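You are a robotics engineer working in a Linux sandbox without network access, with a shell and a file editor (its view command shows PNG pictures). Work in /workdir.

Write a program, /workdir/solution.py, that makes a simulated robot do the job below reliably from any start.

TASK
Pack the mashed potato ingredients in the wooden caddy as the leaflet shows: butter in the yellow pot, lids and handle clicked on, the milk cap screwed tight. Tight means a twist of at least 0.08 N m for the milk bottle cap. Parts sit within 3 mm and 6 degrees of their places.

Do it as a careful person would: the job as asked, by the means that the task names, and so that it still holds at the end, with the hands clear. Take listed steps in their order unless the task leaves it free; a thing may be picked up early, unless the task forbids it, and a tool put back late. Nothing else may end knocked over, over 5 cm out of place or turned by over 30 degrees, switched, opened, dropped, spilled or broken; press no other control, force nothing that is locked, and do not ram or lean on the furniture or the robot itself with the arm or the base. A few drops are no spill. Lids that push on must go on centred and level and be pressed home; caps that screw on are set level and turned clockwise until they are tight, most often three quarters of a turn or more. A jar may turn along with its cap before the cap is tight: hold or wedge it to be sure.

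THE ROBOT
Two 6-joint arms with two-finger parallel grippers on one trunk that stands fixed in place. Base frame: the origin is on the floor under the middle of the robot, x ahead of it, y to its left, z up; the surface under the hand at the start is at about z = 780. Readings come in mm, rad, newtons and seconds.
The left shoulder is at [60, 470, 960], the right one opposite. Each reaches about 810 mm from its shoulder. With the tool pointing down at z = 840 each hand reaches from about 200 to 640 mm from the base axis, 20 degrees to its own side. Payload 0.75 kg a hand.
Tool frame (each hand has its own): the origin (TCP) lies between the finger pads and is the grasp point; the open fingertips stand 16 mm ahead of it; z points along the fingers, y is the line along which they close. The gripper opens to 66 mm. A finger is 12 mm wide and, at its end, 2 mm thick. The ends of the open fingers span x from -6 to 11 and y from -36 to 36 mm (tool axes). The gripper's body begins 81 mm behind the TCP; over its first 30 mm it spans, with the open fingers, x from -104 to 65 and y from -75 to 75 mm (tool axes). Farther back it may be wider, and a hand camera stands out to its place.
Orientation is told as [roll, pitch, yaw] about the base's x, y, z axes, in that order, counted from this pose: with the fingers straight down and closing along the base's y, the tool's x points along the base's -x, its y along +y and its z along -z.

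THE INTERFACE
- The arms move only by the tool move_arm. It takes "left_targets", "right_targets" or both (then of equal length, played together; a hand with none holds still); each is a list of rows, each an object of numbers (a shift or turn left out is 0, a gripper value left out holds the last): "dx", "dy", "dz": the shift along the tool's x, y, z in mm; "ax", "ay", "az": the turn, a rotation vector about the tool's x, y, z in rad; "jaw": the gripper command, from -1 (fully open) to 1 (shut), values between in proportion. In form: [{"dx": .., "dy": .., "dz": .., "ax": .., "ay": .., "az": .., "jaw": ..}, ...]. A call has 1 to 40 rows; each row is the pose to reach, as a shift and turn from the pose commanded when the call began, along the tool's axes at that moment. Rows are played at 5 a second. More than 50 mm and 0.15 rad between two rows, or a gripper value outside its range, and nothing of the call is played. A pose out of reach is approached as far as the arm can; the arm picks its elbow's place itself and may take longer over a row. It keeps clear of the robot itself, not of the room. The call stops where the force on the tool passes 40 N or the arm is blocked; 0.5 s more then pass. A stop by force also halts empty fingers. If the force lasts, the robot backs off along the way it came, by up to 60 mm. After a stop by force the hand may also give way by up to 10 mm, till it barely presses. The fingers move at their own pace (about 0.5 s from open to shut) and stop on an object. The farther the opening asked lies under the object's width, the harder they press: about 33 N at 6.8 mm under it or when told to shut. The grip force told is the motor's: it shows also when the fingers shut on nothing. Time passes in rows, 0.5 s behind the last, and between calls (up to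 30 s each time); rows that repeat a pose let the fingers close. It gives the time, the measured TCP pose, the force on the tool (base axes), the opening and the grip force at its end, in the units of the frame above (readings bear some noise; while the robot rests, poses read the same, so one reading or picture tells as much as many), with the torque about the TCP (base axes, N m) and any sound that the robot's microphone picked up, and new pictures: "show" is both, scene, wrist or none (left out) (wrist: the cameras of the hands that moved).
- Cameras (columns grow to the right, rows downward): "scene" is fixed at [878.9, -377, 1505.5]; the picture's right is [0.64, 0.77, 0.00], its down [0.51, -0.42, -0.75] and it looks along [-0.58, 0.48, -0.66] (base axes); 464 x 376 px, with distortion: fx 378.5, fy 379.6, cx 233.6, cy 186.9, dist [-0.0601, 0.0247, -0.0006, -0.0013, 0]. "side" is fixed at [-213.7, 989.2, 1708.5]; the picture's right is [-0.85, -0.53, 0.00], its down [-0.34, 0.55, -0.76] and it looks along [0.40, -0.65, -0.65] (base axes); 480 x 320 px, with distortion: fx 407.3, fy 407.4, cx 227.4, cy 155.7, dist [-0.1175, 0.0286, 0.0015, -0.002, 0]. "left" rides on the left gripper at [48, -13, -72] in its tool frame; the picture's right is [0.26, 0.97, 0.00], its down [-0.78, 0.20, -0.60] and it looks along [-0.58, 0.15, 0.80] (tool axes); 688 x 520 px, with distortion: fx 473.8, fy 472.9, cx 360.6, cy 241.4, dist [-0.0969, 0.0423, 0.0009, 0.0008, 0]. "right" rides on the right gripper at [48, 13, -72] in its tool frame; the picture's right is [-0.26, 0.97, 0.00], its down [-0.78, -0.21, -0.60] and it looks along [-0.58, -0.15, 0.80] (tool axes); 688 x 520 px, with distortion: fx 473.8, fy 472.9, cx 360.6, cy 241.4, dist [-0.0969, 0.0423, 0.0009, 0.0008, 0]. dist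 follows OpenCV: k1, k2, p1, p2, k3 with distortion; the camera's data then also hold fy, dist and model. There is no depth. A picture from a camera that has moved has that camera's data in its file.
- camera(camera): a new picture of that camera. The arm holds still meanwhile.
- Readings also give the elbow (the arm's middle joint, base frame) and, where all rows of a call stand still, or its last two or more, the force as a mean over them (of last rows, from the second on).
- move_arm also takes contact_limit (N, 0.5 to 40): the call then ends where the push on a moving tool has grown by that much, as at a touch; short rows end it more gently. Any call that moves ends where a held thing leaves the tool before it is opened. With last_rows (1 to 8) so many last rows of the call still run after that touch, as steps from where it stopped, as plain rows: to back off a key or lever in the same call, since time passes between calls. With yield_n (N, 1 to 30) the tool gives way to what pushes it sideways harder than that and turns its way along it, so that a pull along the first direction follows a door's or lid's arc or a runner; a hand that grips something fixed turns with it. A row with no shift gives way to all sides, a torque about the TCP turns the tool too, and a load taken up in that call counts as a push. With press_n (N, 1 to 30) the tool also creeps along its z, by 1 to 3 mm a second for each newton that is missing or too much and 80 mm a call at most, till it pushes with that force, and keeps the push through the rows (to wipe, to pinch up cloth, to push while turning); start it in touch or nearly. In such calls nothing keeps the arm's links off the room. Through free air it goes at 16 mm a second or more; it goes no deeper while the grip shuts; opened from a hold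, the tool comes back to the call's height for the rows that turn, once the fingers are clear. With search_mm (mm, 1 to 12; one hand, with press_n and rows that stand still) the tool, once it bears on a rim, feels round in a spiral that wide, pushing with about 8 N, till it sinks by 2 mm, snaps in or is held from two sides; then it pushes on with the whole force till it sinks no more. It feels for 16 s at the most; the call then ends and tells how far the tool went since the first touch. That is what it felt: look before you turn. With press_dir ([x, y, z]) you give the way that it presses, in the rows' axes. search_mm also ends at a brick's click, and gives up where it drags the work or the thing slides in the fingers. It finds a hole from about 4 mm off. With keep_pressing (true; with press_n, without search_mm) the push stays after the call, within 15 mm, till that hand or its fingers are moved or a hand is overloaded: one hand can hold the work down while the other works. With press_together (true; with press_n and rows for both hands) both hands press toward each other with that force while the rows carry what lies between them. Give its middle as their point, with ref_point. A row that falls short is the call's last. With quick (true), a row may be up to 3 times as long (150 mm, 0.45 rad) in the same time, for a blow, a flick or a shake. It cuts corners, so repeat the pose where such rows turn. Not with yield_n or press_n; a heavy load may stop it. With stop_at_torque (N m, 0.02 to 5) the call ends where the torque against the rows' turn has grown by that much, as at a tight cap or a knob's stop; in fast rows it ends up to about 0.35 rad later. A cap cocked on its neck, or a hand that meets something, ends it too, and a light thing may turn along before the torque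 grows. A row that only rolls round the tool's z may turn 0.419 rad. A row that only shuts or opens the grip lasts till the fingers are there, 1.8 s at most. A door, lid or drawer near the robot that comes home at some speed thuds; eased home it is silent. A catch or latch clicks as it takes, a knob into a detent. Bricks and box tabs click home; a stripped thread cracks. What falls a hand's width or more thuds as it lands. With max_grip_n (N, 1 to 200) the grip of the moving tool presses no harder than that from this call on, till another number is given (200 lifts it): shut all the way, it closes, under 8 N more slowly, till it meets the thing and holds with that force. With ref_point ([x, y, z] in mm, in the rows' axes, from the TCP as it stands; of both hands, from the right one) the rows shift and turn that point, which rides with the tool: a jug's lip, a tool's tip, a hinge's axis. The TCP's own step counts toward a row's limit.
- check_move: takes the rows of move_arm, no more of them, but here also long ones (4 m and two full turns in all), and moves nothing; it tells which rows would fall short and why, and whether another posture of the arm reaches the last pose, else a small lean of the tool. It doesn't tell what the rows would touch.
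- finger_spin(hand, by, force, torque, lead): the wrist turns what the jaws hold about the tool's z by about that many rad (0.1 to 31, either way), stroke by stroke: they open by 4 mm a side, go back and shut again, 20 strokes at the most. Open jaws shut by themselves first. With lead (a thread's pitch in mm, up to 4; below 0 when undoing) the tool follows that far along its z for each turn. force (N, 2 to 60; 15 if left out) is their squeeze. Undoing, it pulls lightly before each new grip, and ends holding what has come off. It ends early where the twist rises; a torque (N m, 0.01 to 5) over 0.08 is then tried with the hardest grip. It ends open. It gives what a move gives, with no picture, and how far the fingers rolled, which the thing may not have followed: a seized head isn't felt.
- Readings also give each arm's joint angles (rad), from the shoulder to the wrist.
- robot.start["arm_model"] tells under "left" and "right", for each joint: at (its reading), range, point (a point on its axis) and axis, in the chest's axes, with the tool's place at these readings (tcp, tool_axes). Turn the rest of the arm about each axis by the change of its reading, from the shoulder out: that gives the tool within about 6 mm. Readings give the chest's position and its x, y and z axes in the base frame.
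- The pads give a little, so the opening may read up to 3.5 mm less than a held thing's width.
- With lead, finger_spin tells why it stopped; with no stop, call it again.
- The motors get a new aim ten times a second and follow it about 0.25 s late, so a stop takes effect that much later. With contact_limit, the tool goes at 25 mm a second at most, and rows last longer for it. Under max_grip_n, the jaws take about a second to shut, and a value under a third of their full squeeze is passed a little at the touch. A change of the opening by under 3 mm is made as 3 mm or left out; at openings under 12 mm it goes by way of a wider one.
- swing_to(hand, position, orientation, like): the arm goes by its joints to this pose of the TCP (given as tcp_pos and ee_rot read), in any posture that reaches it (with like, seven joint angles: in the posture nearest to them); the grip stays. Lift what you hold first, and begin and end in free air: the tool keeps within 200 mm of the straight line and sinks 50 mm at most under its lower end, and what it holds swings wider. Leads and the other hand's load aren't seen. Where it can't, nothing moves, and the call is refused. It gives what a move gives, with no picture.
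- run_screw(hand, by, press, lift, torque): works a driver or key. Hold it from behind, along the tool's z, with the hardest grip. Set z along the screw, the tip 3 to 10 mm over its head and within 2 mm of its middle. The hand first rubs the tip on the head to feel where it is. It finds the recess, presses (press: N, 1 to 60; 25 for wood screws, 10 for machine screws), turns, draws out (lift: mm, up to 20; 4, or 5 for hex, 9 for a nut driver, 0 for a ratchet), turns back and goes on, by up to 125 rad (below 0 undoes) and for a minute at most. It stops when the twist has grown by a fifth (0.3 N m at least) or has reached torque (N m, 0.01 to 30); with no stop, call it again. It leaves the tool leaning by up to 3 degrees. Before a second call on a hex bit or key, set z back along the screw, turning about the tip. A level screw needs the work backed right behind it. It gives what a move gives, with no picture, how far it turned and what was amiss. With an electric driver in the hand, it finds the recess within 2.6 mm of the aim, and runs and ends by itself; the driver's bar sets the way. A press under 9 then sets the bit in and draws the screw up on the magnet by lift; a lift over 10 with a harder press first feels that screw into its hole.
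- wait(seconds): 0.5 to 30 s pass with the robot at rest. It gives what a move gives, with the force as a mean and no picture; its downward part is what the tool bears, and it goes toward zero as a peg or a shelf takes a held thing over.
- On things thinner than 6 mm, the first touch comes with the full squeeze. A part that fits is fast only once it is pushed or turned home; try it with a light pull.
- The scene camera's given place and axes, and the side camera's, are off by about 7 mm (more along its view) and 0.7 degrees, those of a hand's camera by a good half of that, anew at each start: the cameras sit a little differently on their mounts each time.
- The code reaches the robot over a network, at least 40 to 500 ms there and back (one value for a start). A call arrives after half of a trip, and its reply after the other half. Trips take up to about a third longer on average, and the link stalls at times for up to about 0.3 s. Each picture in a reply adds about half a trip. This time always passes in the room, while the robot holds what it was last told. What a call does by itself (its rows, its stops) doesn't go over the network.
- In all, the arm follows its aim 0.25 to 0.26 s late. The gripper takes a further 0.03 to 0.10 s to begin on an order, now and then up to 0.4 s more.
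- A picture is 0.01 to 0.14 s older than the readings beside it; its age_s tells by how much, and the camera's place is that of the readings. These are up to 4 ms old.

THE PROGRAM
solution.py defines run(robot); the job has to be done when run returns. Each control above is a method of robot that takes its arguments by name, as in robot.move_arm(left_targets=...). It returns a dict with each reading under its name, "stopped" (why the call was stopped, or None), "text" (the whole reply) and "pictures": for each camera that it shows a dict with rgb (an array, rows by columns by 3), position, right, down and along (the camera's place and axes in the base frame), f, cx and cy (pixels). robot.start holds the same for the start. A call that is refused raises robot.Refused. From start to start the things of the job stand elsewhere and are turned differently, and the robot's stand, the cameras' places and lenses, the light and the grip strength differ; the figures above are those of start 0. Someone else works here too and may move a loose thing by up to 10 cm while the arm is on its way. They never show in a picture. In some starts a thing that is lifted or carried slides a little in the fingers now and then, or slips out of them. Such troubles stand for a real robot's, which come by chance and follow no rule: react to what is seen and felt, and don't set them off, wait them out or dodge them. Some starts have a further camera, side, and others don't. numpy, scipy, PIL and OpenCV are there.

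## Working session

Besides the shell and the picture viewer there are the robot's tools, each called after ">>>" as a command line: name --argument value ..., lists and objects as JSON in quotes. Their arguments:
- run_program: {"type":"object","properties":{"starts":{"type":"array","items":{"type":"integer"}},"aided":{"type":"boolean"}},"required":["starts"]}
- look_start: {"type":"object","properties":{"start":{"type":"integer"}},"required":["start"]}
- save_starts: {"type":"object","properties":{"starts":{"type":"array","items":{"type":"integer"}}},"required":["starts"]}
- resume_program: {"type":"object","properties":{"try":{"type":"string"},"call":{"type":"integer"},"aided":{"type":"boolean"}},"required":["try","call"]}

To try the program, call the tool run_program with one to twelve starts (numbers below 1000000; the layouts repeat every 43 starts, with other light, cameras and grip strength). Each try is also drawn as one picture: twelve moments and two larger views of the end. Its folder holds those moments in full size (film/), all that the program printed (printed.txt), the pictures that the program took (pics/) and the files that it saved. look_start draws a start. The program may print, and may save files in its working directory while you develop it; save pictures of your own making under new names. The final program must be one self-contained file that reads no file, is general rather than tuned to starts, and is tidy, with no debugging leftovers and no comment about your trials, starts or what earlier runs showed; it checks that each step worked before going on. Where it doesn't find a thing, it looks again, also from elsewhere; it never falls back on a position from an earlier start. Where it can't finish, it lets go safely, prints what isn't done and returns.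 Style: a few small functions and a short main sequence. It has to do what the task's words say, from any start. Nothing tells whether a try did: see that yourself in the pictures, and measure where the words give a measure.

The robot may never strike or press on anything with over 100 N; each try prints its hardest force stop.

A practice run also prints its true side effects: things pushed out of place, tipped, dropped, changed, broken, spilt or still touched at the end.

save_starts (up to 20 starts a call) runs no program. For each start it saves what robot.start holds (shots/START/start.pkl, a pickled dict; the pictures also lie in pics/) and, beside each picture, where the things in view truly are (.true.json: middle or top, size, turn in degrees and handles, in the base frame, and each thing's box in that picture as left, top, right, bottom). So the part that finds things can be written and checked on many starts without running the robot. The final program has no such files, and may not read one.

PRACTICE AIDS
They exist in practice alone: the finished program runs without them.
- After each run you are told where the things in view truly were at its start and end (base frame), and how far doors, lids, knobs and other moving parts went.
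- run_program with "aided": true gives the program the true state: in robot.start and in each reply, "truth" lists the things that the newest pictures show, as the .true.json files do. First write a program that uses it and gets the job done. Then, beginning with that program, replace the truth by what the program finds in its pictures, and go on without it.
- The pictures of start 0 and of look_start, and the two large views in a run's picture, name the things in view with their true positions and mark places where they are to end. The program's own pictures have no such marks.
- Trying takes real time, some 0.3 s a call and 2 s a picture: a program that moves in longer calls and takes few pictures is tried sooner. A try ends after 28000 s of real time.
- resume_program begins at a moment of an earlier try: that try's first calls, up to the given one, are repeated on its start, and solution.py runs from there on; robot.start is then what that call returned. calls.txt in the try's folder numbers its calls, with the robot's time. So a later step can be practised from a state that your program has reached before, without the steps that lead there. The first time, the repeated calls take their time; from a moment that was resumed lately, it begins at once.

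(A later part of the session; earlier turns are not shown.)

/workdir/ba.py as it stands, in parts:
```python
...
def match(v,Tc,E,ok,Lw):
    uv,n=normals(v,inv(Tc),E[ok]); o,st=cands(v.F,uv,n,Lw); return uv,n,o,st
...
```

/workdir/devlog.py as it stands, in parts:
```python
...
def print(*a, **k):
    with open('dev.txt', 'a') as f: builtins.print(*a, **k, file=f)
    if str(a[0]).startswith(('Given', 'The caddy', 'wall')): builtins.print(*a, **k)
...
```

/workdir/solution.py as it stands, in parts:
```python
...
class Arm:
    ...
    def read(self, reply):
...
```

>>> run_program --starts '[1005,149,51,113,129,66,1002,1003,1010,1009]' --aided true

```text
start 1005: the program ran to its end; ended at 823 s after 243 calls; force stops 0; side effects: none; picture: runs/062_start1005/film.png
truly, at the start (base frame, mm): long divider middle [610.0, -330.0, 811.0], turned -90.0 degrees; short divider middle [565.0, -330.0, 811.0], turned -90.0 degrees; short divider middle [520.0, -330.0, 811.0], turned -90.0 degrees; garlic pot middle [390.0, 388.0, 815.0], turned 34.0 degrees; celery leaves pot middle [403.0, 240.0, 820.0], turned -90.0 degrees; cream cheese pot middle [403.0, 155.0, 820.0], turned -90.0 degrees; butter pot middle [493.0, 325.0, 820.0], turned -90.0 degrees; butter cube middle [493.0, 240.0, 804.0], turned -78.0 degrees; small milk bottle middle [413.0, -245.0, 837.0], turned -90.0 degrees; salt shaker middle [476.0, -222.0, 823.0], turned -86.0 degrees; pepper shaker middle [359.0, -490.0, 811.0], turned 8.0 degrees; purple pot lid middle [583.0, 240.0, 798.0], turned -90.0 degrees; green pot lid middle [493.0, 155.0, 798.0], turned -90.0 degrees; blue pot lid middle [582.0, 375.0, 797.0], turned -75.0 degrees; yellow pot lid middle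 [583.0, 155.0, 798.0], turned -90.0 degrees; milk bottle cap middle [398.0, -315.0, 799.0], turned -90.0 degrees
truly, at the end (base frame, mm): long divider middle [463.0, -47.0, 817.0], turned -88.0 degrees; short divider middle [465.0, -84.0, 817.0], turned -179.0 degrees; short divider middle [462.0, -10.0, 817.0], turned -178.0 degrees; garlic pot middle [390.0, 390.0, 814.0], turned 33.0 degrees; celery leaves pot middle [403.0, 240.0, 820.0], turned -90.0 degrees; cream cheese pot middle [403.0, 155.0, 820.0], turned -90.0 degrees; butter pot middle [493.0, 325.0, 820.0], turned -90.0 degrees; butter cube middle [493.0, 240.0, 804.0], turned -78.0 degrees; small milk bottle middle [413.0, -245.0, 837.0], turned -90.0 degrees; salt shaker middle [476.0, -222.0, 823.0], turned -86.0 degrees; pepper shaker middle [359.0, -490.0, 811.0], turned 8.0 degrees; purple pot lid middle [583.0, 240.0, 798.0], turned -90.0 degrees; green pot lid middle [493.0, 155.0, 798.0], turned -90.0 degrees; blue pot lid middle [582.0, 376.0, 796.0], turned -75.0 degrees; yellow pot lid middle [583.0, 155.0, 798.0], turned -90.0 degrees; milk bottle cap middle [398.0, -315.0, 799.0], turned -90.0 degrees
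The caddy has its dividers.
wall 1678 waited 1385 cpu 108 MB 307 calls 243

start 149: the program ran to its end; ended at 754 s after 237 calls; force stops 0; side effects: none; picture: runs/062_start149/film.png
truly, at the start (base frame, mm): long divider middle [510.0, -230.0, 811.0], turned -90.0 degrees; short divider middle [465.0, -230.0, 811.0], turned -90.0 degrees; short divider middle [420.0, -230.0, 811.0], turned -90.0 degrees; garlic pot middle [316.0, 518.0, 805.0], turned 180.0 degrees; celery leaves pot middle [303.0, 340.0, 820.0], turned -90.0 degrees; cream cheese pot middle [303.0, 255.0, 820.0], turned -90.0 degrees; butter pot middle [393.0, 425.0, 820.0], turned -90.0 degrees; butter cube middle [538.0, 209.0, 804.0], turned 88.0 degrees; small milk bottle middle [313.0, -145.0, 837.0], turned -90.0 degrees; salt shaker middle [262.0, -401.0, 811.0], turned -152.0 degrees; pepper shaker middle [325.0, -396.0, 811.0], turned 152.0 degrees; purple pot lid middle [483.0, 340.0, 798.0], turned -90.0 degrees; green pot lid middle [393.0, 255.0, 798.0], turned -90.0 degrees; blue pot lid middle [486.0, 465.0, 798.0], turned -26.0 degrees; yellow pot lid middle [483.0, 255.0, 798.0], turned -90.0 degrees; milk bottle cap middle [412.0, -119.0, 799.0], turned -82.0 degrees
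truly, at the end (base frame, mm): long divider middle [363.0, 53.0, 817.0], turned -89.0 degrees; short divider middle [364.0, 16.0, 817.0], turned -179.0 degrees; short divider middle [363.0, 90.0, 817.0], turned 1.0 degrees; garlic pot middle [316.0, 518.0, 805.0], turned 180.0 degrees; celery leaves pot middle [303.0, 340.0, 820.0], turned -90.0 degrees; cream cheese pot middle [303.0, 255.0, 820.0], turned -90.0 degrees; butter pot middle [393.0, 425.0, 820.0], turned -90.0 degrees; butter cube middle [538.0, 209.0, 804.0], turned 88.0 degrees; small milk bottle middle [313.0, -145.0, 837.0], turned -90.0 degrees; salt shaker middle [262.0, -401.0, 811.0], turned -152.0 degrees; pepper shaker middle [325.0, -396.0, 811.0], turned 152.0 degrees; purple pot lid middle [483.0, 340.0, 798.0], turned -90.0 degrees; green pot lid middle [393.0, 255.0, 798.0], turned -90.0 degrees; blue pot lid middle [486.0, 465.0, 798.0], turned -26.0 degrees; yellow pot lid middle [483.0, 255.0, 798.0], turned -90.0 degrees; milk bottle cap middle [412.0, -119.0, 799.0], turned -82.0 degrees
The caddy has its dividers.
wall 1483 waited 1222 cpu 103 MB 310 calls 237

start 51: the program ran to its end; ended at 809 s after 257 calls; force stops 0; side effects: none; picture: runs/062_start51/film.png
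truly, at the start (base frame, mm): long divider middle [610.0, -230.0, 811.0], turned -90.0 degrees; short divider middle [565.0, -230.0, 811.0], turned -90.0 degrees; short divider middle [520.0, -230.0, 811.0], turned -90.0 degrees; garlic pot middle [374.0, 408.0, 820.0], turned -100.0 degrees; celery leaves pot middle [403.0, 340.0, 820.0], turned -90.0 degrees; cream cheese pot middle [403.0, 255.0, 820.0], turned -90.0 degrees; butter pot middle [495.0, 444.0, 820.0], turned -7.0 degrees; butter cube middle [493.0, 340.0, 804.0], turned -78.0 degrees; small milk bottle middle [413.0, -145.0, 837.0], turned -90.0 degrees; salt shaker middle [559.0, -115.0, 823.0], turned -175.0 degrees; pepper shaker middle [492.0, -419.0, 811.0], turned -144.0 degrees; purple pot lid middle [583.0, 340.0, 798.0], turned -90.0 degrees; green pot lid middle [493.0, 255.0, 798.0], turned -90.0 degrees; blue pot lid middle [583.0, 425.0, 798.0], turned -90.0 degrees; yellow pot lid middle [583.0, 255.0, 798.0], turned -90.0 degrees; milk bottle cap middle [417.0, -422.0, 787.0], turned 137.0 degrees
truly, at the end (base frame, mm): long divider middle [463.0, 48.0, 817.0], turned -91.0 degrees; short divider middle [462.0, 10.0, 817.0], turned -1.0 degrees; short divider middle [464.0, 84.0, 817.0], turned -1.0 degrees; garlic pot middle [374.0, 408.0, 820.0], turned -100.0 degrees; celery leaves pot middle [403.0, 340.0, 820.0], turned -90.0 degrees; cream cheese pot middle [403.0, 255.0, 820.0], turned -90.0 degrees; butter pot middle [495.0, 444.0, 820.0], turned -7.0 degrees; butter cube middle [493.0, 340.0, 804.0], turned -78.0 degrees; small milk bottle middle [413.0, -145.0, 837.0], turned -90.0 degrees; salt shaker middle [559.0, -115.0, 823.0], turned -175.0 degrees; pepper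 shaker middle [492.0, -419.0, 811.0], turned -144.0 degrees; purple pot lid middle [583.0, 340.0, 798.0], turned -90.0 degrees; green pot lid middle [493.0, 255.0, 798.0], turned -90.0 degrees; blue pot lid middle [583.0, 425.0, 798.0], turned -90.0 degrees; yellow pot lid middle [583.0, 255.0, 798.0], turned -90.0 degrees; milk bottle cap middle [417.0, -422.0, 787.0], turned 137.0 degrees
The caddy has its dividers.
wall 1578 waited 1278 cpu 121 MB 311 calls 257

start 113: the program ran to its end; ended at 889 s after 284 calls; force stops 0; side effects: none; picture: runs/062_start113/film.png
truly, at the start (base frame, mm): long divider middle [610.0, -180.0, 811.0], turned -90.0 degrees; short divider middle [565.0, -180.0, 811.0], turned -90.0 degrees; short divider middle [520.0, -180.0, 811.0], turned -90.0 degrees; garlic pot middle [400.0, 503.0, 820.0], turned 36.0 degrees; celery leaves pot middle [403.0, 390.0, 820.0], turned -90.0 degrees; cream cheese pot middle [403.0, 305.0, 820.0], turned -90.0 degrees; butter pot middle [488.0, 509.0, 820.0], turned 125.0 degrees; butter cube middle [493.0, 390.0, 804.0], turned -78.0 degrees; small milk bottle middle [413.0, -95.0, 837.0], turned -90.0 degrees; salt shaker middle [504.0, -68.0, 823.0], turned -34.0 degrees; pepper shaker middle [569.0, -376.0, 794.0], turned -177.0 degrees; purple pot lid middle [583.0, 390.0, 798.0], turned -90.0 degrees; green pot lid middle [493.0, 305.0, 798.0], turned -90.0 degrees; blue pot lid middle [583.0, 475.0, 798.0], turned -90.0 degrees; yellow pot lid middle [583.0, 305.0, 798.0], turned -90.0 degrees; milk bottle cap middle [398.0, -165.0, 799.0], turned -90.0 degrees
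truly, at the end (base frame, mm): long divider middle [465.0, 99.0, 817.0], turned -92.0 degrees; short divider middle [464.0, 61.0, 817.0], turned -2.0 degrees; short divider middle [466.0, 135.0, 817.0], turned -1.0 degrees; garlic pot middle [400.0, 503.0, 820.0], turned 36.0 degrees; celery leaves pot middle [403.0, 390.0, 820.0], turned -90.0 degrees; cream cheese pot middle [403.0, 305.0, 820.0], turned -90.0 degrees; butter pot middle [488.0, 509.0, 820.0], turned 125.0 degrees; butter cube middle [493.0, 390.0, 804.0], turned -78.0 degrees; small milk bottle middle [413.0, -95.0, 837.0], turned -90.0 degrees; salt shaker middle [504.0, -68.0, 823.0], turned -34.0 degrees; pepper shaker middle [569.0, -376.0, 794.0], turned -177.0 degrees; purple pot lid middle [583.0, 390.0, 798.0], turned -90.0 degrees; green pot lid middle [493.0, 305.0, 798.0], turned -90.0 degrees; blue pot lid middle [583.0, 475.0, 798.0], turned -90.0 degrees; yellow pot lid middle [583.0, 305.0, 798.0], turned -90.0 degrees; milk bottle cap middle [398.0, -165.0, 799.0], turned -90.0 degrees
The caddy has its dividers.
wall 1700 waited 1361 cpu 144 MB 303 calls 284

start 129: the program ran to its end; ended at 775 s after 244 calls; force stops 0; side effects: none; picture: runs/062_start129/film.png
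truly, at the start (base frame, mm): long divider middle [460.0, -180.0, 811.0], turned -90.0 degrees; short divider middle [415.0, -180.0, 811.0], turned -90.0 degrees; short divider middle [370.0, -180.0, 811.0], turned -90.0 degrees; garlic pot middle [262.0, 501.0, 820.0], turned 151.0 degrees; celery leaves pot middle [253.0, 390.0, 820.0], turned -90.0 degrees; cream cheese pot middle [253.0, 305.0, 820.0], turned -90.0 degrees; butter pot middle [342.0, 464.0, 820.0], turned 167.0 degrees; butter cube middle [343.0, 390.0, 804.0], turned -78.0 degrees; small milk bottle middle [263.0, -95.0, 837.0], turned -90.0 degrees; salt shaker middle [308.0, -220.0, 823.0], turned -90.0 degrees; pepper shaker middle [361.0, -343.0, 811.0], turned -156.0 degrees; purple pot lid middle [433.0, 390.0, 798.0], turned -90.0 degrees; green pot lid middle [343.0, 305.0, 798.0], turned -90.0 degrees; blue pot lid middle [433.0, 475.0, 798.0], turned -90.0 degrees; yellow pot lid middle [433.0, 305.0, 798.0], turned -90.0 degrees; milk bottle cap middle [259.0, -335.0, 794.0], turned -33.0 degrees
truly, at the end (base frame, mm): long divider middle [317.0, 93.0, 817.0], turned -91.0 degrees; short divider middle [317.0, 56.0, 817.0], turned -1.0 degrees; short divider middle [317.0, 130.0, 817.0], turned -1.0 degrees; garlic pot middle [262.0, 501.0, 820.0], turned 151.0 degrees; celery leaves pot middle [253.0, 390.0, 820.0], turned -90.0 degrees; cream cheese pot middle [253.0, 305.0, 820.0], turned -90.0 degrees; butter pot middle [342.0, 464.0, 820.0], turned 167.0 degrees; butter cube middle [343.0, 390.0, 804.0], turned -78.0 degrees; small milk bottle middle [263.0, -95.0, 837.0], turned -90.0 degrees; salt shaker middle [308.0, -220.0, 823.0], turned -90.0 degrees; pepper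 shaker middle [361.0, -343.0, 811.0], turned -156.0 degrees; purple pot lid middle [433.0, 390.0, 798.0], turned -90.0 degrees; green pot lid middle [343.0, 305.0, 798.0], turned -90.0 degrees; blue pot lid middle [433.0, 475.0, 798.0], turned -90.0 degrees; yellow pot lid middle [433.0, 305.0, 798.0], turned -90.0 degrees; milk bottle cap middle [259.0, -336.0, 794.0], turned -34.0 degrees
The caddy has its dividers.
wall 1557 waited 1335 cpu 86 MB 295 calls 244

start 66: the program ran to its end; ended at 961 s after 309 calls; force stops 0; side effects: none; picture: runs/062_start66/film.png
truly, at the start (base frame, mm): long divider middle [510.0, -180.0, 811.0], turned -90.0 degrees; short divider middle [465.0, -180.0, 811.0], turned -90.0 degrees; short divider middle [420.0, -180.0, 811.0], turned -90.0 degrees; garlic pot middle [271.0, 468.0, 820.0], turned 117.0 degrees; celery leaves pot middle [303.0, 390.0, 820.0], turned -90.0 degrees; cream cheese pot middle [386.0, 519.0, 820.0], turned 5.0 degrees; butter pot middle [415.0, 450.0, 820.0], turned -2.0 degrees; butter cube middle [393.0, 390.0, 804.0], turned -78.0 degrees; small milk bottle middle [313.0, -95.0, 837.0], turned -90.0 degrees; salt shaker middle [358.0, -220.0, 823.0], turned -90.0 degrees; pepper shaker middle [334.0, -355.0, 811.0], turned 95.0 degrees; purple pot lid middle [483.0, 390.0, 798.0], turned -90.0 degrees; green pot lid middle [393.0, 305.0, 798.0], turned -90.0 degrees; blue pot lid middle [483.0, 475.0, 798.0], turned -90.0 degrees; yellow pot lid middle [483.0, 305.0, 798.0], turned -90.0 degrees; milk bottle cap middle [298.0, -165.0, 799.0], turned -90.0 degrees
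truly, at the end (base frame, mm): long divider middle [366.0, 101.0, 817.0], turned -88.0 degrees; short divider middle [366.0, 64.0, 817.0], turned -178.0 degrees; short divider middle [365.0, 138.0, 817.0], turned 2.0 degrees; garlic pot middle [271.0, 468.0, 820.0], turned 118.0 degrees; celery leaves pot middle [303.0, 390.0, 820.0], turned -90.0 degrees; cream cheese pot middle [386.0, 519.0, 820.0], turned 5.0 degrees; butter pot middle [404.0, 102.0, 826.0], turned -11.0 degrees; butter cube middle [393.0, 390.0, 804.0], turned -78.0 degrees; small milk bottle middle [313.0, -95.0, 837.0], turned -90.0 degrees; salt shaker middle [358.0, -220.0, 823.0], turned -90.0 degrees; pepper shaker middle [334.0, -355.0, 811.0], turned 95.0 degrees; purple pot lid middle [483.0, 390.0, 798.0], turned -90.0 degrees; green pot lid middle [393.0, 305.0, 798.0], turned -90.0 degrees; blue pot lid middle [483.0, 475.0, 798.0], turned -90.0 degrees; yellow pot lid middle [483.0, 305.0, 798.0], turned -90.0 degrees; milk bottle cap middle [298.0, -165.0, 799.0], turned -90.0 degrees
The caddy has its dividers.
wall 1793 waited 1461 cpu 142 MB 304 calls 309

start 1002: the program ran to its end; ended at 704 s after 232 calls; force stops 0; side effects: none; picture: runs/062_start1002/film.png
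truly, at the start (base frame, mm): long divider middle [660.0, -380.0, 811.0], turned -90.0 degrees; short divider middle [615.0, -380.0, 811.0], turned -90.0 degrees; short divider middle [570.0, -380.0, 811.0], turned -90.0 degrees; garlic pot middle [469.0, 300.0, 820.0], turned 13.0 degrees; celery leaves pot middle [453.0, 190.0, 820.0], turned -90.0 degrees; cream cheese pot middle [453.0, 105.0, 820.0], turned -90.0 degrees; butter pot middle [559.0, 275.0, 820.0], turned -164.0 degrees; butter cube middle [543.0, 190.0, 804.0], turned -78.0 degrees; small milk bottle middle [463.0, -295.0, 837.0], turned -90.0 degrees; salt shaker middle [508.0, -420.0, 823.0], turned -90.0 degrees; pepper shaker middle [530.0, -562.0, 811.0], turned -125.0 degrees; purple pot lid middle [633.0, 190.0, 798.0], turned -90.0 degrees; green pot lid middle [543.0, 105.0, 798.0], turned -90.0 degrees; blue pot lid middle [633.0, 275.0, 798.0], turned -90.0 degrees; yellow pot lid middle [633.0, 105.0, 798.0], turned -90.0 degrees; milk bottle cap middle [465.0, -549.0, 787.0], turned -131.0 degrees
truly, at the end (base frame, mm): long divider middle [514.0, -96.0, 817.0], turned -88.0 degrees; short divider middle [515.0, -133.0, 817.0], turned -179.0 degrees; short divider middle [513.0, -59.0, 817.0], turned -178.0 degrees; garlic pot middle [469.0, 300.0, 820.0], turned 13.0 degrees; celery leaves pot middle [453.0, 190.0, 820.0], turned -90.0 degrees; cream cheese pot middle [453.0, 105.0, 820.0], turned -90.0 degrees; butter pot middle [559.0, 275.0, 820.0], turned -164.0 degrees; butter cube middle [543.0, 190.0, 804.0], turned -78.0 degrees; small milk bottle middle [463.0, -295.0, 837.0], turned -90.0 degrees; salt shaker middle [508.0, -420.0, 823.0], turned -90.0 degrees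; pepper shaker middle [530.0, -562.0, 811.0], turned -125.0 degrees; purple pot lid middle [633.0, 190.0, 798.0], turned -90.0 degrees; green pot lid middle [543.0, 105.0, 798.0], turned -90.0 degrees; blue pot lid middle [633.0, 275.0, 798.0], turned -90.0 degrees; yellow pot lid middle [633.0, 105.0, 798.0], turned -90.0 degrees; milk bottle cap middle [465.0, -549.0, 787.0], turned -131.0 degrees
The caddy has its dividers.
wall 1432 waited 1150 cpu 103 MB 309 calls 232

start 1003: the program ran to its end; ended at 782 s after 247 calls; force stops 0; side effects: none; picture: runs/062_start1003/film.png
truly, at the start (base frame, mm): long divider middle [460.0, -330.0, 811.0], turned -90.0 degrees; short divider middle [415.0, -330.0, 811.0], turned -90.0 degrees; short divider middle [370.0, -330.0, 811.0], turned -90.0 degrees; garlic pot middle [253.0, 325.0, 820.0], turned -90.0 degrees; celery leaves pot middle [253.0, 240.0, 820.0], turned -90.0 degrees; cream cheese pot middle [253.0, 155.0, 820.0], turned -90.0 degrees; butter pot middle [355.0, 337.0, 820.0], turned -53.0 degrees; butter cube middle [343.0, 240.0, 804.0], turned -78.0 degrees; small milk bottle middle [263.0, -245.0, 837.0], turned -90.0 degrees; salt shaker middle [308.0, -370.0, 823.0], turned -90.0 degrees; pepper shaker middle [348.0, -512.0, 811.0], turned -116.0 degrees; purple pot lid middle [433.0, 240.0, 798.0], turned -90.0 degrees; green pot lid middle [343.0, 155.0, 798.0], turned -90.0 degrees; blue pot lid middle [433.0, 325.0, 798.0], turned -90.0 degrees; yellow pot lid middle [433.0, 155.0, 798.0], turned -90.0 degrees; milk bottle cap middle [271.0, -501.0, 787.0], turned 51.0 degrees
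truly, at the end (base frame, mm): long divider middle [314.0, -49.0, 817.0], turned -89.0 degrees; short divider middle [315.0, -86.0, 817.0], turned -179.0 degrees; short divider middle [313.0, -12.0, 817.0], turned -179.0 degrees; garlic pot middle [253.0, 325.0, 820.0], turned -90.0 degrees; celery leaves pot middle [253.0, 240.0, 820.0], turned -90.0 degrees; cream cheese pot middle [253.0, 155.0, 820.0], turned -90.0 degrees; butter pot middle [355.0, 337.0, 820.0], turned -53.0 degrees; butter cube middle [343.0, 240.0, 804.0], turned -78.0 degrees; small milk bottle middle [263.0, -245.0, 837.0], turned -90.0 degrees; salt shaker middle [308.0, -370.0, 823.0], turned -90.0 degrees; pepper shaker middle [348.0, -512.0, 811.0], turned -116.0 degrees; purple pot lid middle [433.0, 240.0, 798.0], turned -90.0 degrees; green pot lid middle [343.0, 155.0, 798.0], turned -90.0 degrees; blue pot lid middle [433.0, 325.0, 798.0], turned -90.0 degrees; yellow pot lid middle [433.0, 155.0, 798.0], turned -90.0 degrees; milk bottle cap middle [271.0, -501.0, 787.0], turned 51.0 degrees
The caddy has its dividers.
wall 1673 waited 1406 cpu 112 MB 303 calls 247

start 1010: the program ran to its end; ended at 801 s after 235 calls; force stops 0; side effects: none; picture: runs/062_start1010/film.png
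truly, at the start (base frame, mm): long divider middle [460.0, -180.0, 811.0], turned -90.0 degrees; short divider middle [415.0, -180.0, 811.0], turned -90.0 degrees; short divider middle [370.0, -180.0, 811.0], turned -90.0 degrees; garlic pot middle [245.0, 575.0, 805.0], turned -179.0 degrees; celery leaves pot middle [253.0, 390.0, 820.0], turned -90.0 degrees; cream cheese pot middle [253.0, 305.0, 820.0], turned -90.0 degrees; butter pot middle [335.0, 514.0, 820.0], turned -19.0 degrees; butter cube middle [343.0, 390.0, 804.0], turned -78.0 degrees; small milk bottle middle [263.0, -95.0, 837.0], turned -90.0 degrees; salt shaker middle [308.0, -220.0, 823.0], turned -90.0 degrees; pepper shaker middle [328.0, -356.0, 811.0], turned -133.0 degrees; purple pot lid middle [433.0, 390.0, 798.0], turned -90.0 degrees; green pot lid middle [343.0, 305.0, 798.0], turned -90.0 degrees; blue pot lid middle [426.0, 506.0, 798.0], turned -152.0 degrees; yellow pot lid middle [433.0, 305.0, 798.0], turned -90.0 degrees; milk bottle cap middle [248.0, -165.0, 799.0], turned -90.0 degrees
truly, at the end (base frame, mm): long divider middle [313.0, 97.0, 817.0], turned -90.0 degrees; short divider middle [314.0, 60.0, 817.0], turned 0.0 degrees; short divider middle [314.0, 134.0, 817.0], turned 0.0 degrees; garlic pot middle [245.0, 575.0, 805.0], turned -179.0 degrees; celery leaves pot middle [253.0, 390.0, 820.0], turned -90.0 degrees; cream cheese pot middle [253.0, 305.0, 820.0], turned -90.0 degrees; butter pot middle [335.0, 514.0, 820.0], turned -19.0 degrees; butter cube middle [343.0, 390.0, 804.0], turned -78.0 degrees; small milk bottle middle [263.0, -95.0, 837.0], turned -90.0 degrees; salt shaker middle [308.0, -220.0, 823.0], turned -90.0 degrees; pepper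 shaker middle [328.0, -356.0, 811.0], turned -133.0 degrees; purple pot lid middle [433.0, 390.0, 798.0], turned -90.0 degrees; green pot lid middle [343.0, 305.0, 798.0], turned -90.0 degrees; blue pot lid middle [426.0, 506.0, 798.0], turned -152.0 degrees; yellow pot lid middle [433.0, 305.0, 798.0], turned -90.0 degrees; milk bottle cap middle [248.0, -165.0, 799.0], turned -90.0 degrees
The caddy has its dividers.
wall 1595 waited 1326 cpu 106 MB 308 calls 235

start 1009: the program ran to its end; ended at 813 s after 245 calls; force stops 0; side effects: none; picture: runs/062_start1009/film.png
truly, at the start (base frame, mm): long divider middle [510.0, -230.0, 811.0], turned -90.0 degrees; short divider middle [465.0, -230.0, 811.0], turned -90.0 degrees; short divider middle [420.0, -230.0, 811.0], turned -90.0 degrees; garlic pot middle [316.0, 518.0, 805.0], turned 180.0 degrees; celery leaves pot middle [303.0, 340.0, 820.0], turned -90.0 degrees; cream cheese pot middle [303.0, 255.0, 820.0], turned -90.0 degrees; butter pot middle [393.0, 425.0, 820.0], turned -90.0 degrees; butter cube middle [538.0, 209.0, 804.0], turned 88.0 degrees; small milk bottle middle [313.0, -145.0, 837.0], turned -90.0 degrees; salt shaker middle [262.0, -401.0, 811.0], turned -152.0 degrees; pepper shaker middle [325.0, -396.0, 811.0], turned 152.0 degrees; purple pot lid middle [483.0, 340.0, 798.0], turned -90.0 degrees; green pot lid middle [393.0, 255.0, 798.0], turned -90.0 degrees; blue pot lid middle [486.0, 465.0, 798.0], turned -26.0 degrees; yellow pot lid middle [483.0, 255.0, 798.0], turned -90.0 degrees; milk bottle cap middle [412.0, -119.0, 799.0], turned -82.0 degrees
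truly, at the end (base frame, mm): long divider middle [362.0, 52.0, 817.0], turned -89.0 degrees; short divider middle [364.0, 16.0, 817.0], turned -179.0 degrees; short divider middle [361.0, 89.0, 817.0], turned 1.0 degrees; garlic pot middle [316.0, 518.0, 805.0], turned 180.0 degrees; celery leaves pot middle [303.0, 340.0, 820.0], turned -90.0 degrees; cream cheese pot middle [303.0, 255.0, 820.0], turned -90.0 degrees; butter pot middle [393.0, 425.0, 820.0], turned -90.0 degrees; butter cube middle [538.0, 209.0, 804.0], turned 88.0 degrees; small milk bottle middle [313.0, -145.0, 837.0], turned -90.0 degrees; salt shaker middle [262.0, -401.0, 811.0], turned -152.0 degrees; pepper shaker middle [325.0, -396.0, 811.0], turned 152.0 degrees; purple pot lid middle [483.0, 340.0, 798.0], turned -90.0 degrees; green pot lid middle [393.0, 255.0, 798.0], turned -90.0 degrees; blue pot lid middle [486.0, 465.0, 798.0], turned -26.0 degrees; yellow pot lid middle [483.0, 255.0, 798.0], turned -90.0 degrees; milk bottle cap middle [412.0, -119.0, 799.0], turned -82.0 degrees
The caddy has its dividers.
wall 1746 waited 1426 cpu 129 MB 309 calls 245
```

```bash
cd /workdir; python3 - <<'E'
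import glob,re,collections
for f in sorted(glob.glob('/workdir/runs/062*/dev.txt')):
    cur=None;n=0;out=[];worst=0
    for l in open(f):
        m=re.match(r'([a-z ]+?) (left|right) (True|False)',l)
        if m or l.startswith(('The caddy','Given')):
            if cur: out.append('%s:%d'%(cur[:7],n))
            cur=m and m.group(1); n=0
        if l.startswith('   ends'):
            n+=1; v=[float(x) for x in re.findall(r'-?\d+\.\d*',l)]; worst=max(worst,abs(v[1]),abs(v[4]))
        if l.startswith('Trying'): out.append('<'+l[14:50].strip()+'>')
    print(f.split('/')[3],' '.join(out),'worst y',worst)
E
grep -c "track caddy q0.[0-4]" runs/062*/dev.txt
```

```text
062_start1002 long di:4 left sh:5 <test> right s:0 right s:5 worst y 2.7
062_start1003 long di:4 left sh:5 <test> right s:0 right s:5 worst y 2.5
062_start1005 long di:4 left sh:5 <test> right s:0 right s:5 worst y 2.4
062_start1009 long di:4 left sh:5 <test> right s:0 right s:6 worst y 2.6
062_start1010 long di:4 left sh:5 <test> right s:0 right s:5 worst y 2.7
062_start113 long di:0 long di:4 left sh:0 left sh:5 <test> right s:0 right s:5 worst y 2.0
062_start129 long di:4 left sh:5 <test> right s:0 right s:5 worst y 3.3
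062_start149 long di:4 left sh:5 <test> right s:0 right s:5 worst y 2.5
062_start51 long di:4 left sh:0 left sh:5 <test> right s:0 right s:5 worst y 2.5
062_start66 long di:4 left sh:0 left sh:5 right s:5 <test> <the yellow pot is not where it was,> yellow :0 yellow :0 worst y 3.6
runs/062_start1002/dev.txt:0
runs/062_start1003/dev.txt:2
runs/062_start1005/dev.txt:0
runs/062_start1009/dev.txt:0
runs/062_start1010/dev.txt:0
runs/062_start113/dev.txt:0
runs/062_start129/dev.txt:0
runs/062_start149/dev.txt:0
runs/062_start51/dev.txt:0
runs/062_start66/dev.txt:0
```

```bash
cd /workdir && cat final.sh && ./final.sh && cp solution.py final_063.py && rm -rf src_063 && cp -r src src_063 && md5sum solution.py && wc -l solution.py && python3 -c "import ast;ast.parse(open('solution.py').read())" && grep -n "dev\b\|truth\|open(" solution.py | head -20
```

```text
#!/bin/bash
# builds the final solution.py (no dev lines) and lists names that are used only once
cd /workdir
cat src/*.py | grep -v '# dev$' > ${1:-solution.py}
python3 - ${1:-solution.py} <<'PY'
import ast,sys,re,collections,builtins
src=open(sys.argv[1]).read(); t=ast.parse(src)
load=collections.Counter(); store=set()
for n in ast.walk(t):
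    if isinstance(n,ast.Name): (load.update([n.id]) if isinstance(n.ctx,ast.Load) else store.add(n.id))
    elif isinstance(n,ast.Attribute): (load.update([n.attr]) if isinstance(n.ctx,ast.Load) else store.add(n.attr))
    elif isinstance(n,(ast.FunctionDef,ast.ClassDef)): store.add(n.name)
    elif isinstance(n,ast.alias): store.add(n.asname or n.name)
    elif isinstance(n,ast.arg): store.add(n.arg)
    elif isinstance(n,ast.ExceptHandler) and n.name: store.add(n.name)
print('unused',sorted(s for s in store if not load[s] and not s.startswith('_')))
print('undefined',sorted({n.id for n in ast.walk(t) if isinstance(n,ast.Name)}-store-set(dir(builtins))))
L=src.split('\n'); print(len(L),'lines, longest',max(map(len,L)))
F=sorted(((n.end_lineno-n.lineno+1,n.name) for n in ast.walk(t) if isinstance(n,ast.FunctionDef)),reverse=True); print(len(F),F[:5])
PY
unused ['run']
undefined []
2058 lines, longest 124
217 [(28, 'route'), (25, 'spot'), (25, 'rests'), (21, 'watch'), (21, 'slot_in')]
ffecd066920c721a1e5fce05861b50c2  solution.py
2057 solution.py
```

```bash
cd /workdir && diff final_060.py <(./final.sh /tmp/f.py >/dev/null; cat /tmp/f.py)
```

```text
314a315
>     slides = [True] * 6  # along and round which of the tool's axes it may slide far in the fingers
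391c392
<     spin_steps = np.pi, np.pi
---
>     spin_steps, slides = (np.pi, np.pi), [True, False] * 3
1224c1225
< def aim(bench, arm, target, distance, heading, dip=1.1, sights=np.zeros((0, 3)), covers=()):
---
> def aim(bench, arm, target, distance, heading, dip=1.1, sights=np.zeros((0, 3)), covers=(), firmness=1):
1236c1237
<     options = [(abs(swing) + 1.5 * abs(nod) + 3 * abs(scale - 1),
---
>     options = [(firmness * abs(swing) + 1.5 * abs(nod) + 3 * abs(scale - 1),
1616,1617c1617
<     slip = spread(1.5, 0.5 if view is arm.view else 1, 2, 0.015, 0.04, 0.012)
<     doubt = in_outer_frame(inverse(arm.grasp) @ pose(PAD), slip)
---
>     slip = np.array([1.5, 0.5 if view is arm.view else 1, 2, 0.015, 0.04, 0.012])
1620c1620,1621
<         fit = Search(part.shape, start, doubt * scale ** 2 + part.play, views, bench.things(), reach)
---
>         doubt = in_outer_frame(inverse(arm.grasp) @ pose(PAD), spread(*slip * np.where(part.slides, scale, 1)))
>         fit = Search(part.shape, start, doubt + part.play, views, bench.things(), reach)
1721c1722
<         aim(bench, eye, sights.mean(0) - 25 * Z, 230 + part.height, heading, 0.8, sights)
---
>         aim(bench, eye, sights.mean(0) - 25 * Z, 230 + part.height, heading, 0.8, sights, firmness=2.5)
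1887c1888
< TOLERANCES = {"pot": 4, "lid": 2, "bottle": 4, "cap": 2}
---
> TOLERANCES = {"pot": 4, "lid": 1.6, "bottle": 4, "cap": 1.4}
1955,1956c1956,1963
< def let_go(bench, arm):
<     """Frees a hand after a mishap: what it still holds is left at its place, or else stood on the board."""
---
> def look_over(bench, arm):
>     """Sees with a free hand where the caddy stands."""
>     with suppress(Trouble):
>         track(bench, *survey(bench, arm, [(bench.caddy.pose[:2, 3] * [1, arm.side], 340, 0.7)]))
> 
> 
> def put_aside(bench, arm):
>     """Stands the held part on a free place of the board; where it meets something on the way down, it is left there."""
1958,1966c1965,1967
<     if not fills(arm, part):
<         arm.held = None
<         if part.kind == "cube" and np.linalg.norm((here - part.goal)[:2, 3]) < 30:
<             part.pose, part.packed = part.goal, True
<         else:
<             part.lose(here)
<         return
<     if part.seated(here):
<         return release(arm)
---
>     if not arm.other.held:
>         look_over(bench, arm.other)
>         park(bench, arm.other)
1972c1973,1977
<             return set_down(arm, end)
---
>             try:
>                 return set_down(arm, end)
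>             finally:
>                 if arm.held:
>                     release(arm)
1975a1981,1992
> def let_go(bench, arm):
>     """Frees a hand after a mishap: what it still holds is left at its place, or else put aside."""
>     part, here = arm.held, arm.tool @ arm.grasp
>     if fills(arm, part):
>         return release(arm) if part.seated(here) else put_aside(bench, arm)
>     arm.held = None
>     if part.kind == "cube" and np.linalg.norm((here - part.goal)[:2, 3]) < 30:
>         part.pose, part.packed = part.goal, True
>     else:
>         part.lose(here)
> 
> 
1986c2003
<         track(bench, *survey(bench, arm, [(bench.caddy.pose[:2, 3] * [1, arm.side], 340, 0.7)]))
---
>         look_over(bench, arm)
```

```bash
cd /workdir && md5sum solution.py final_063.py
```

```text
ffecd066920c721a1e5fce05861b50c2  solution.py
ffecd066920c721a1e5fce05861b50c2  final_063.py
```

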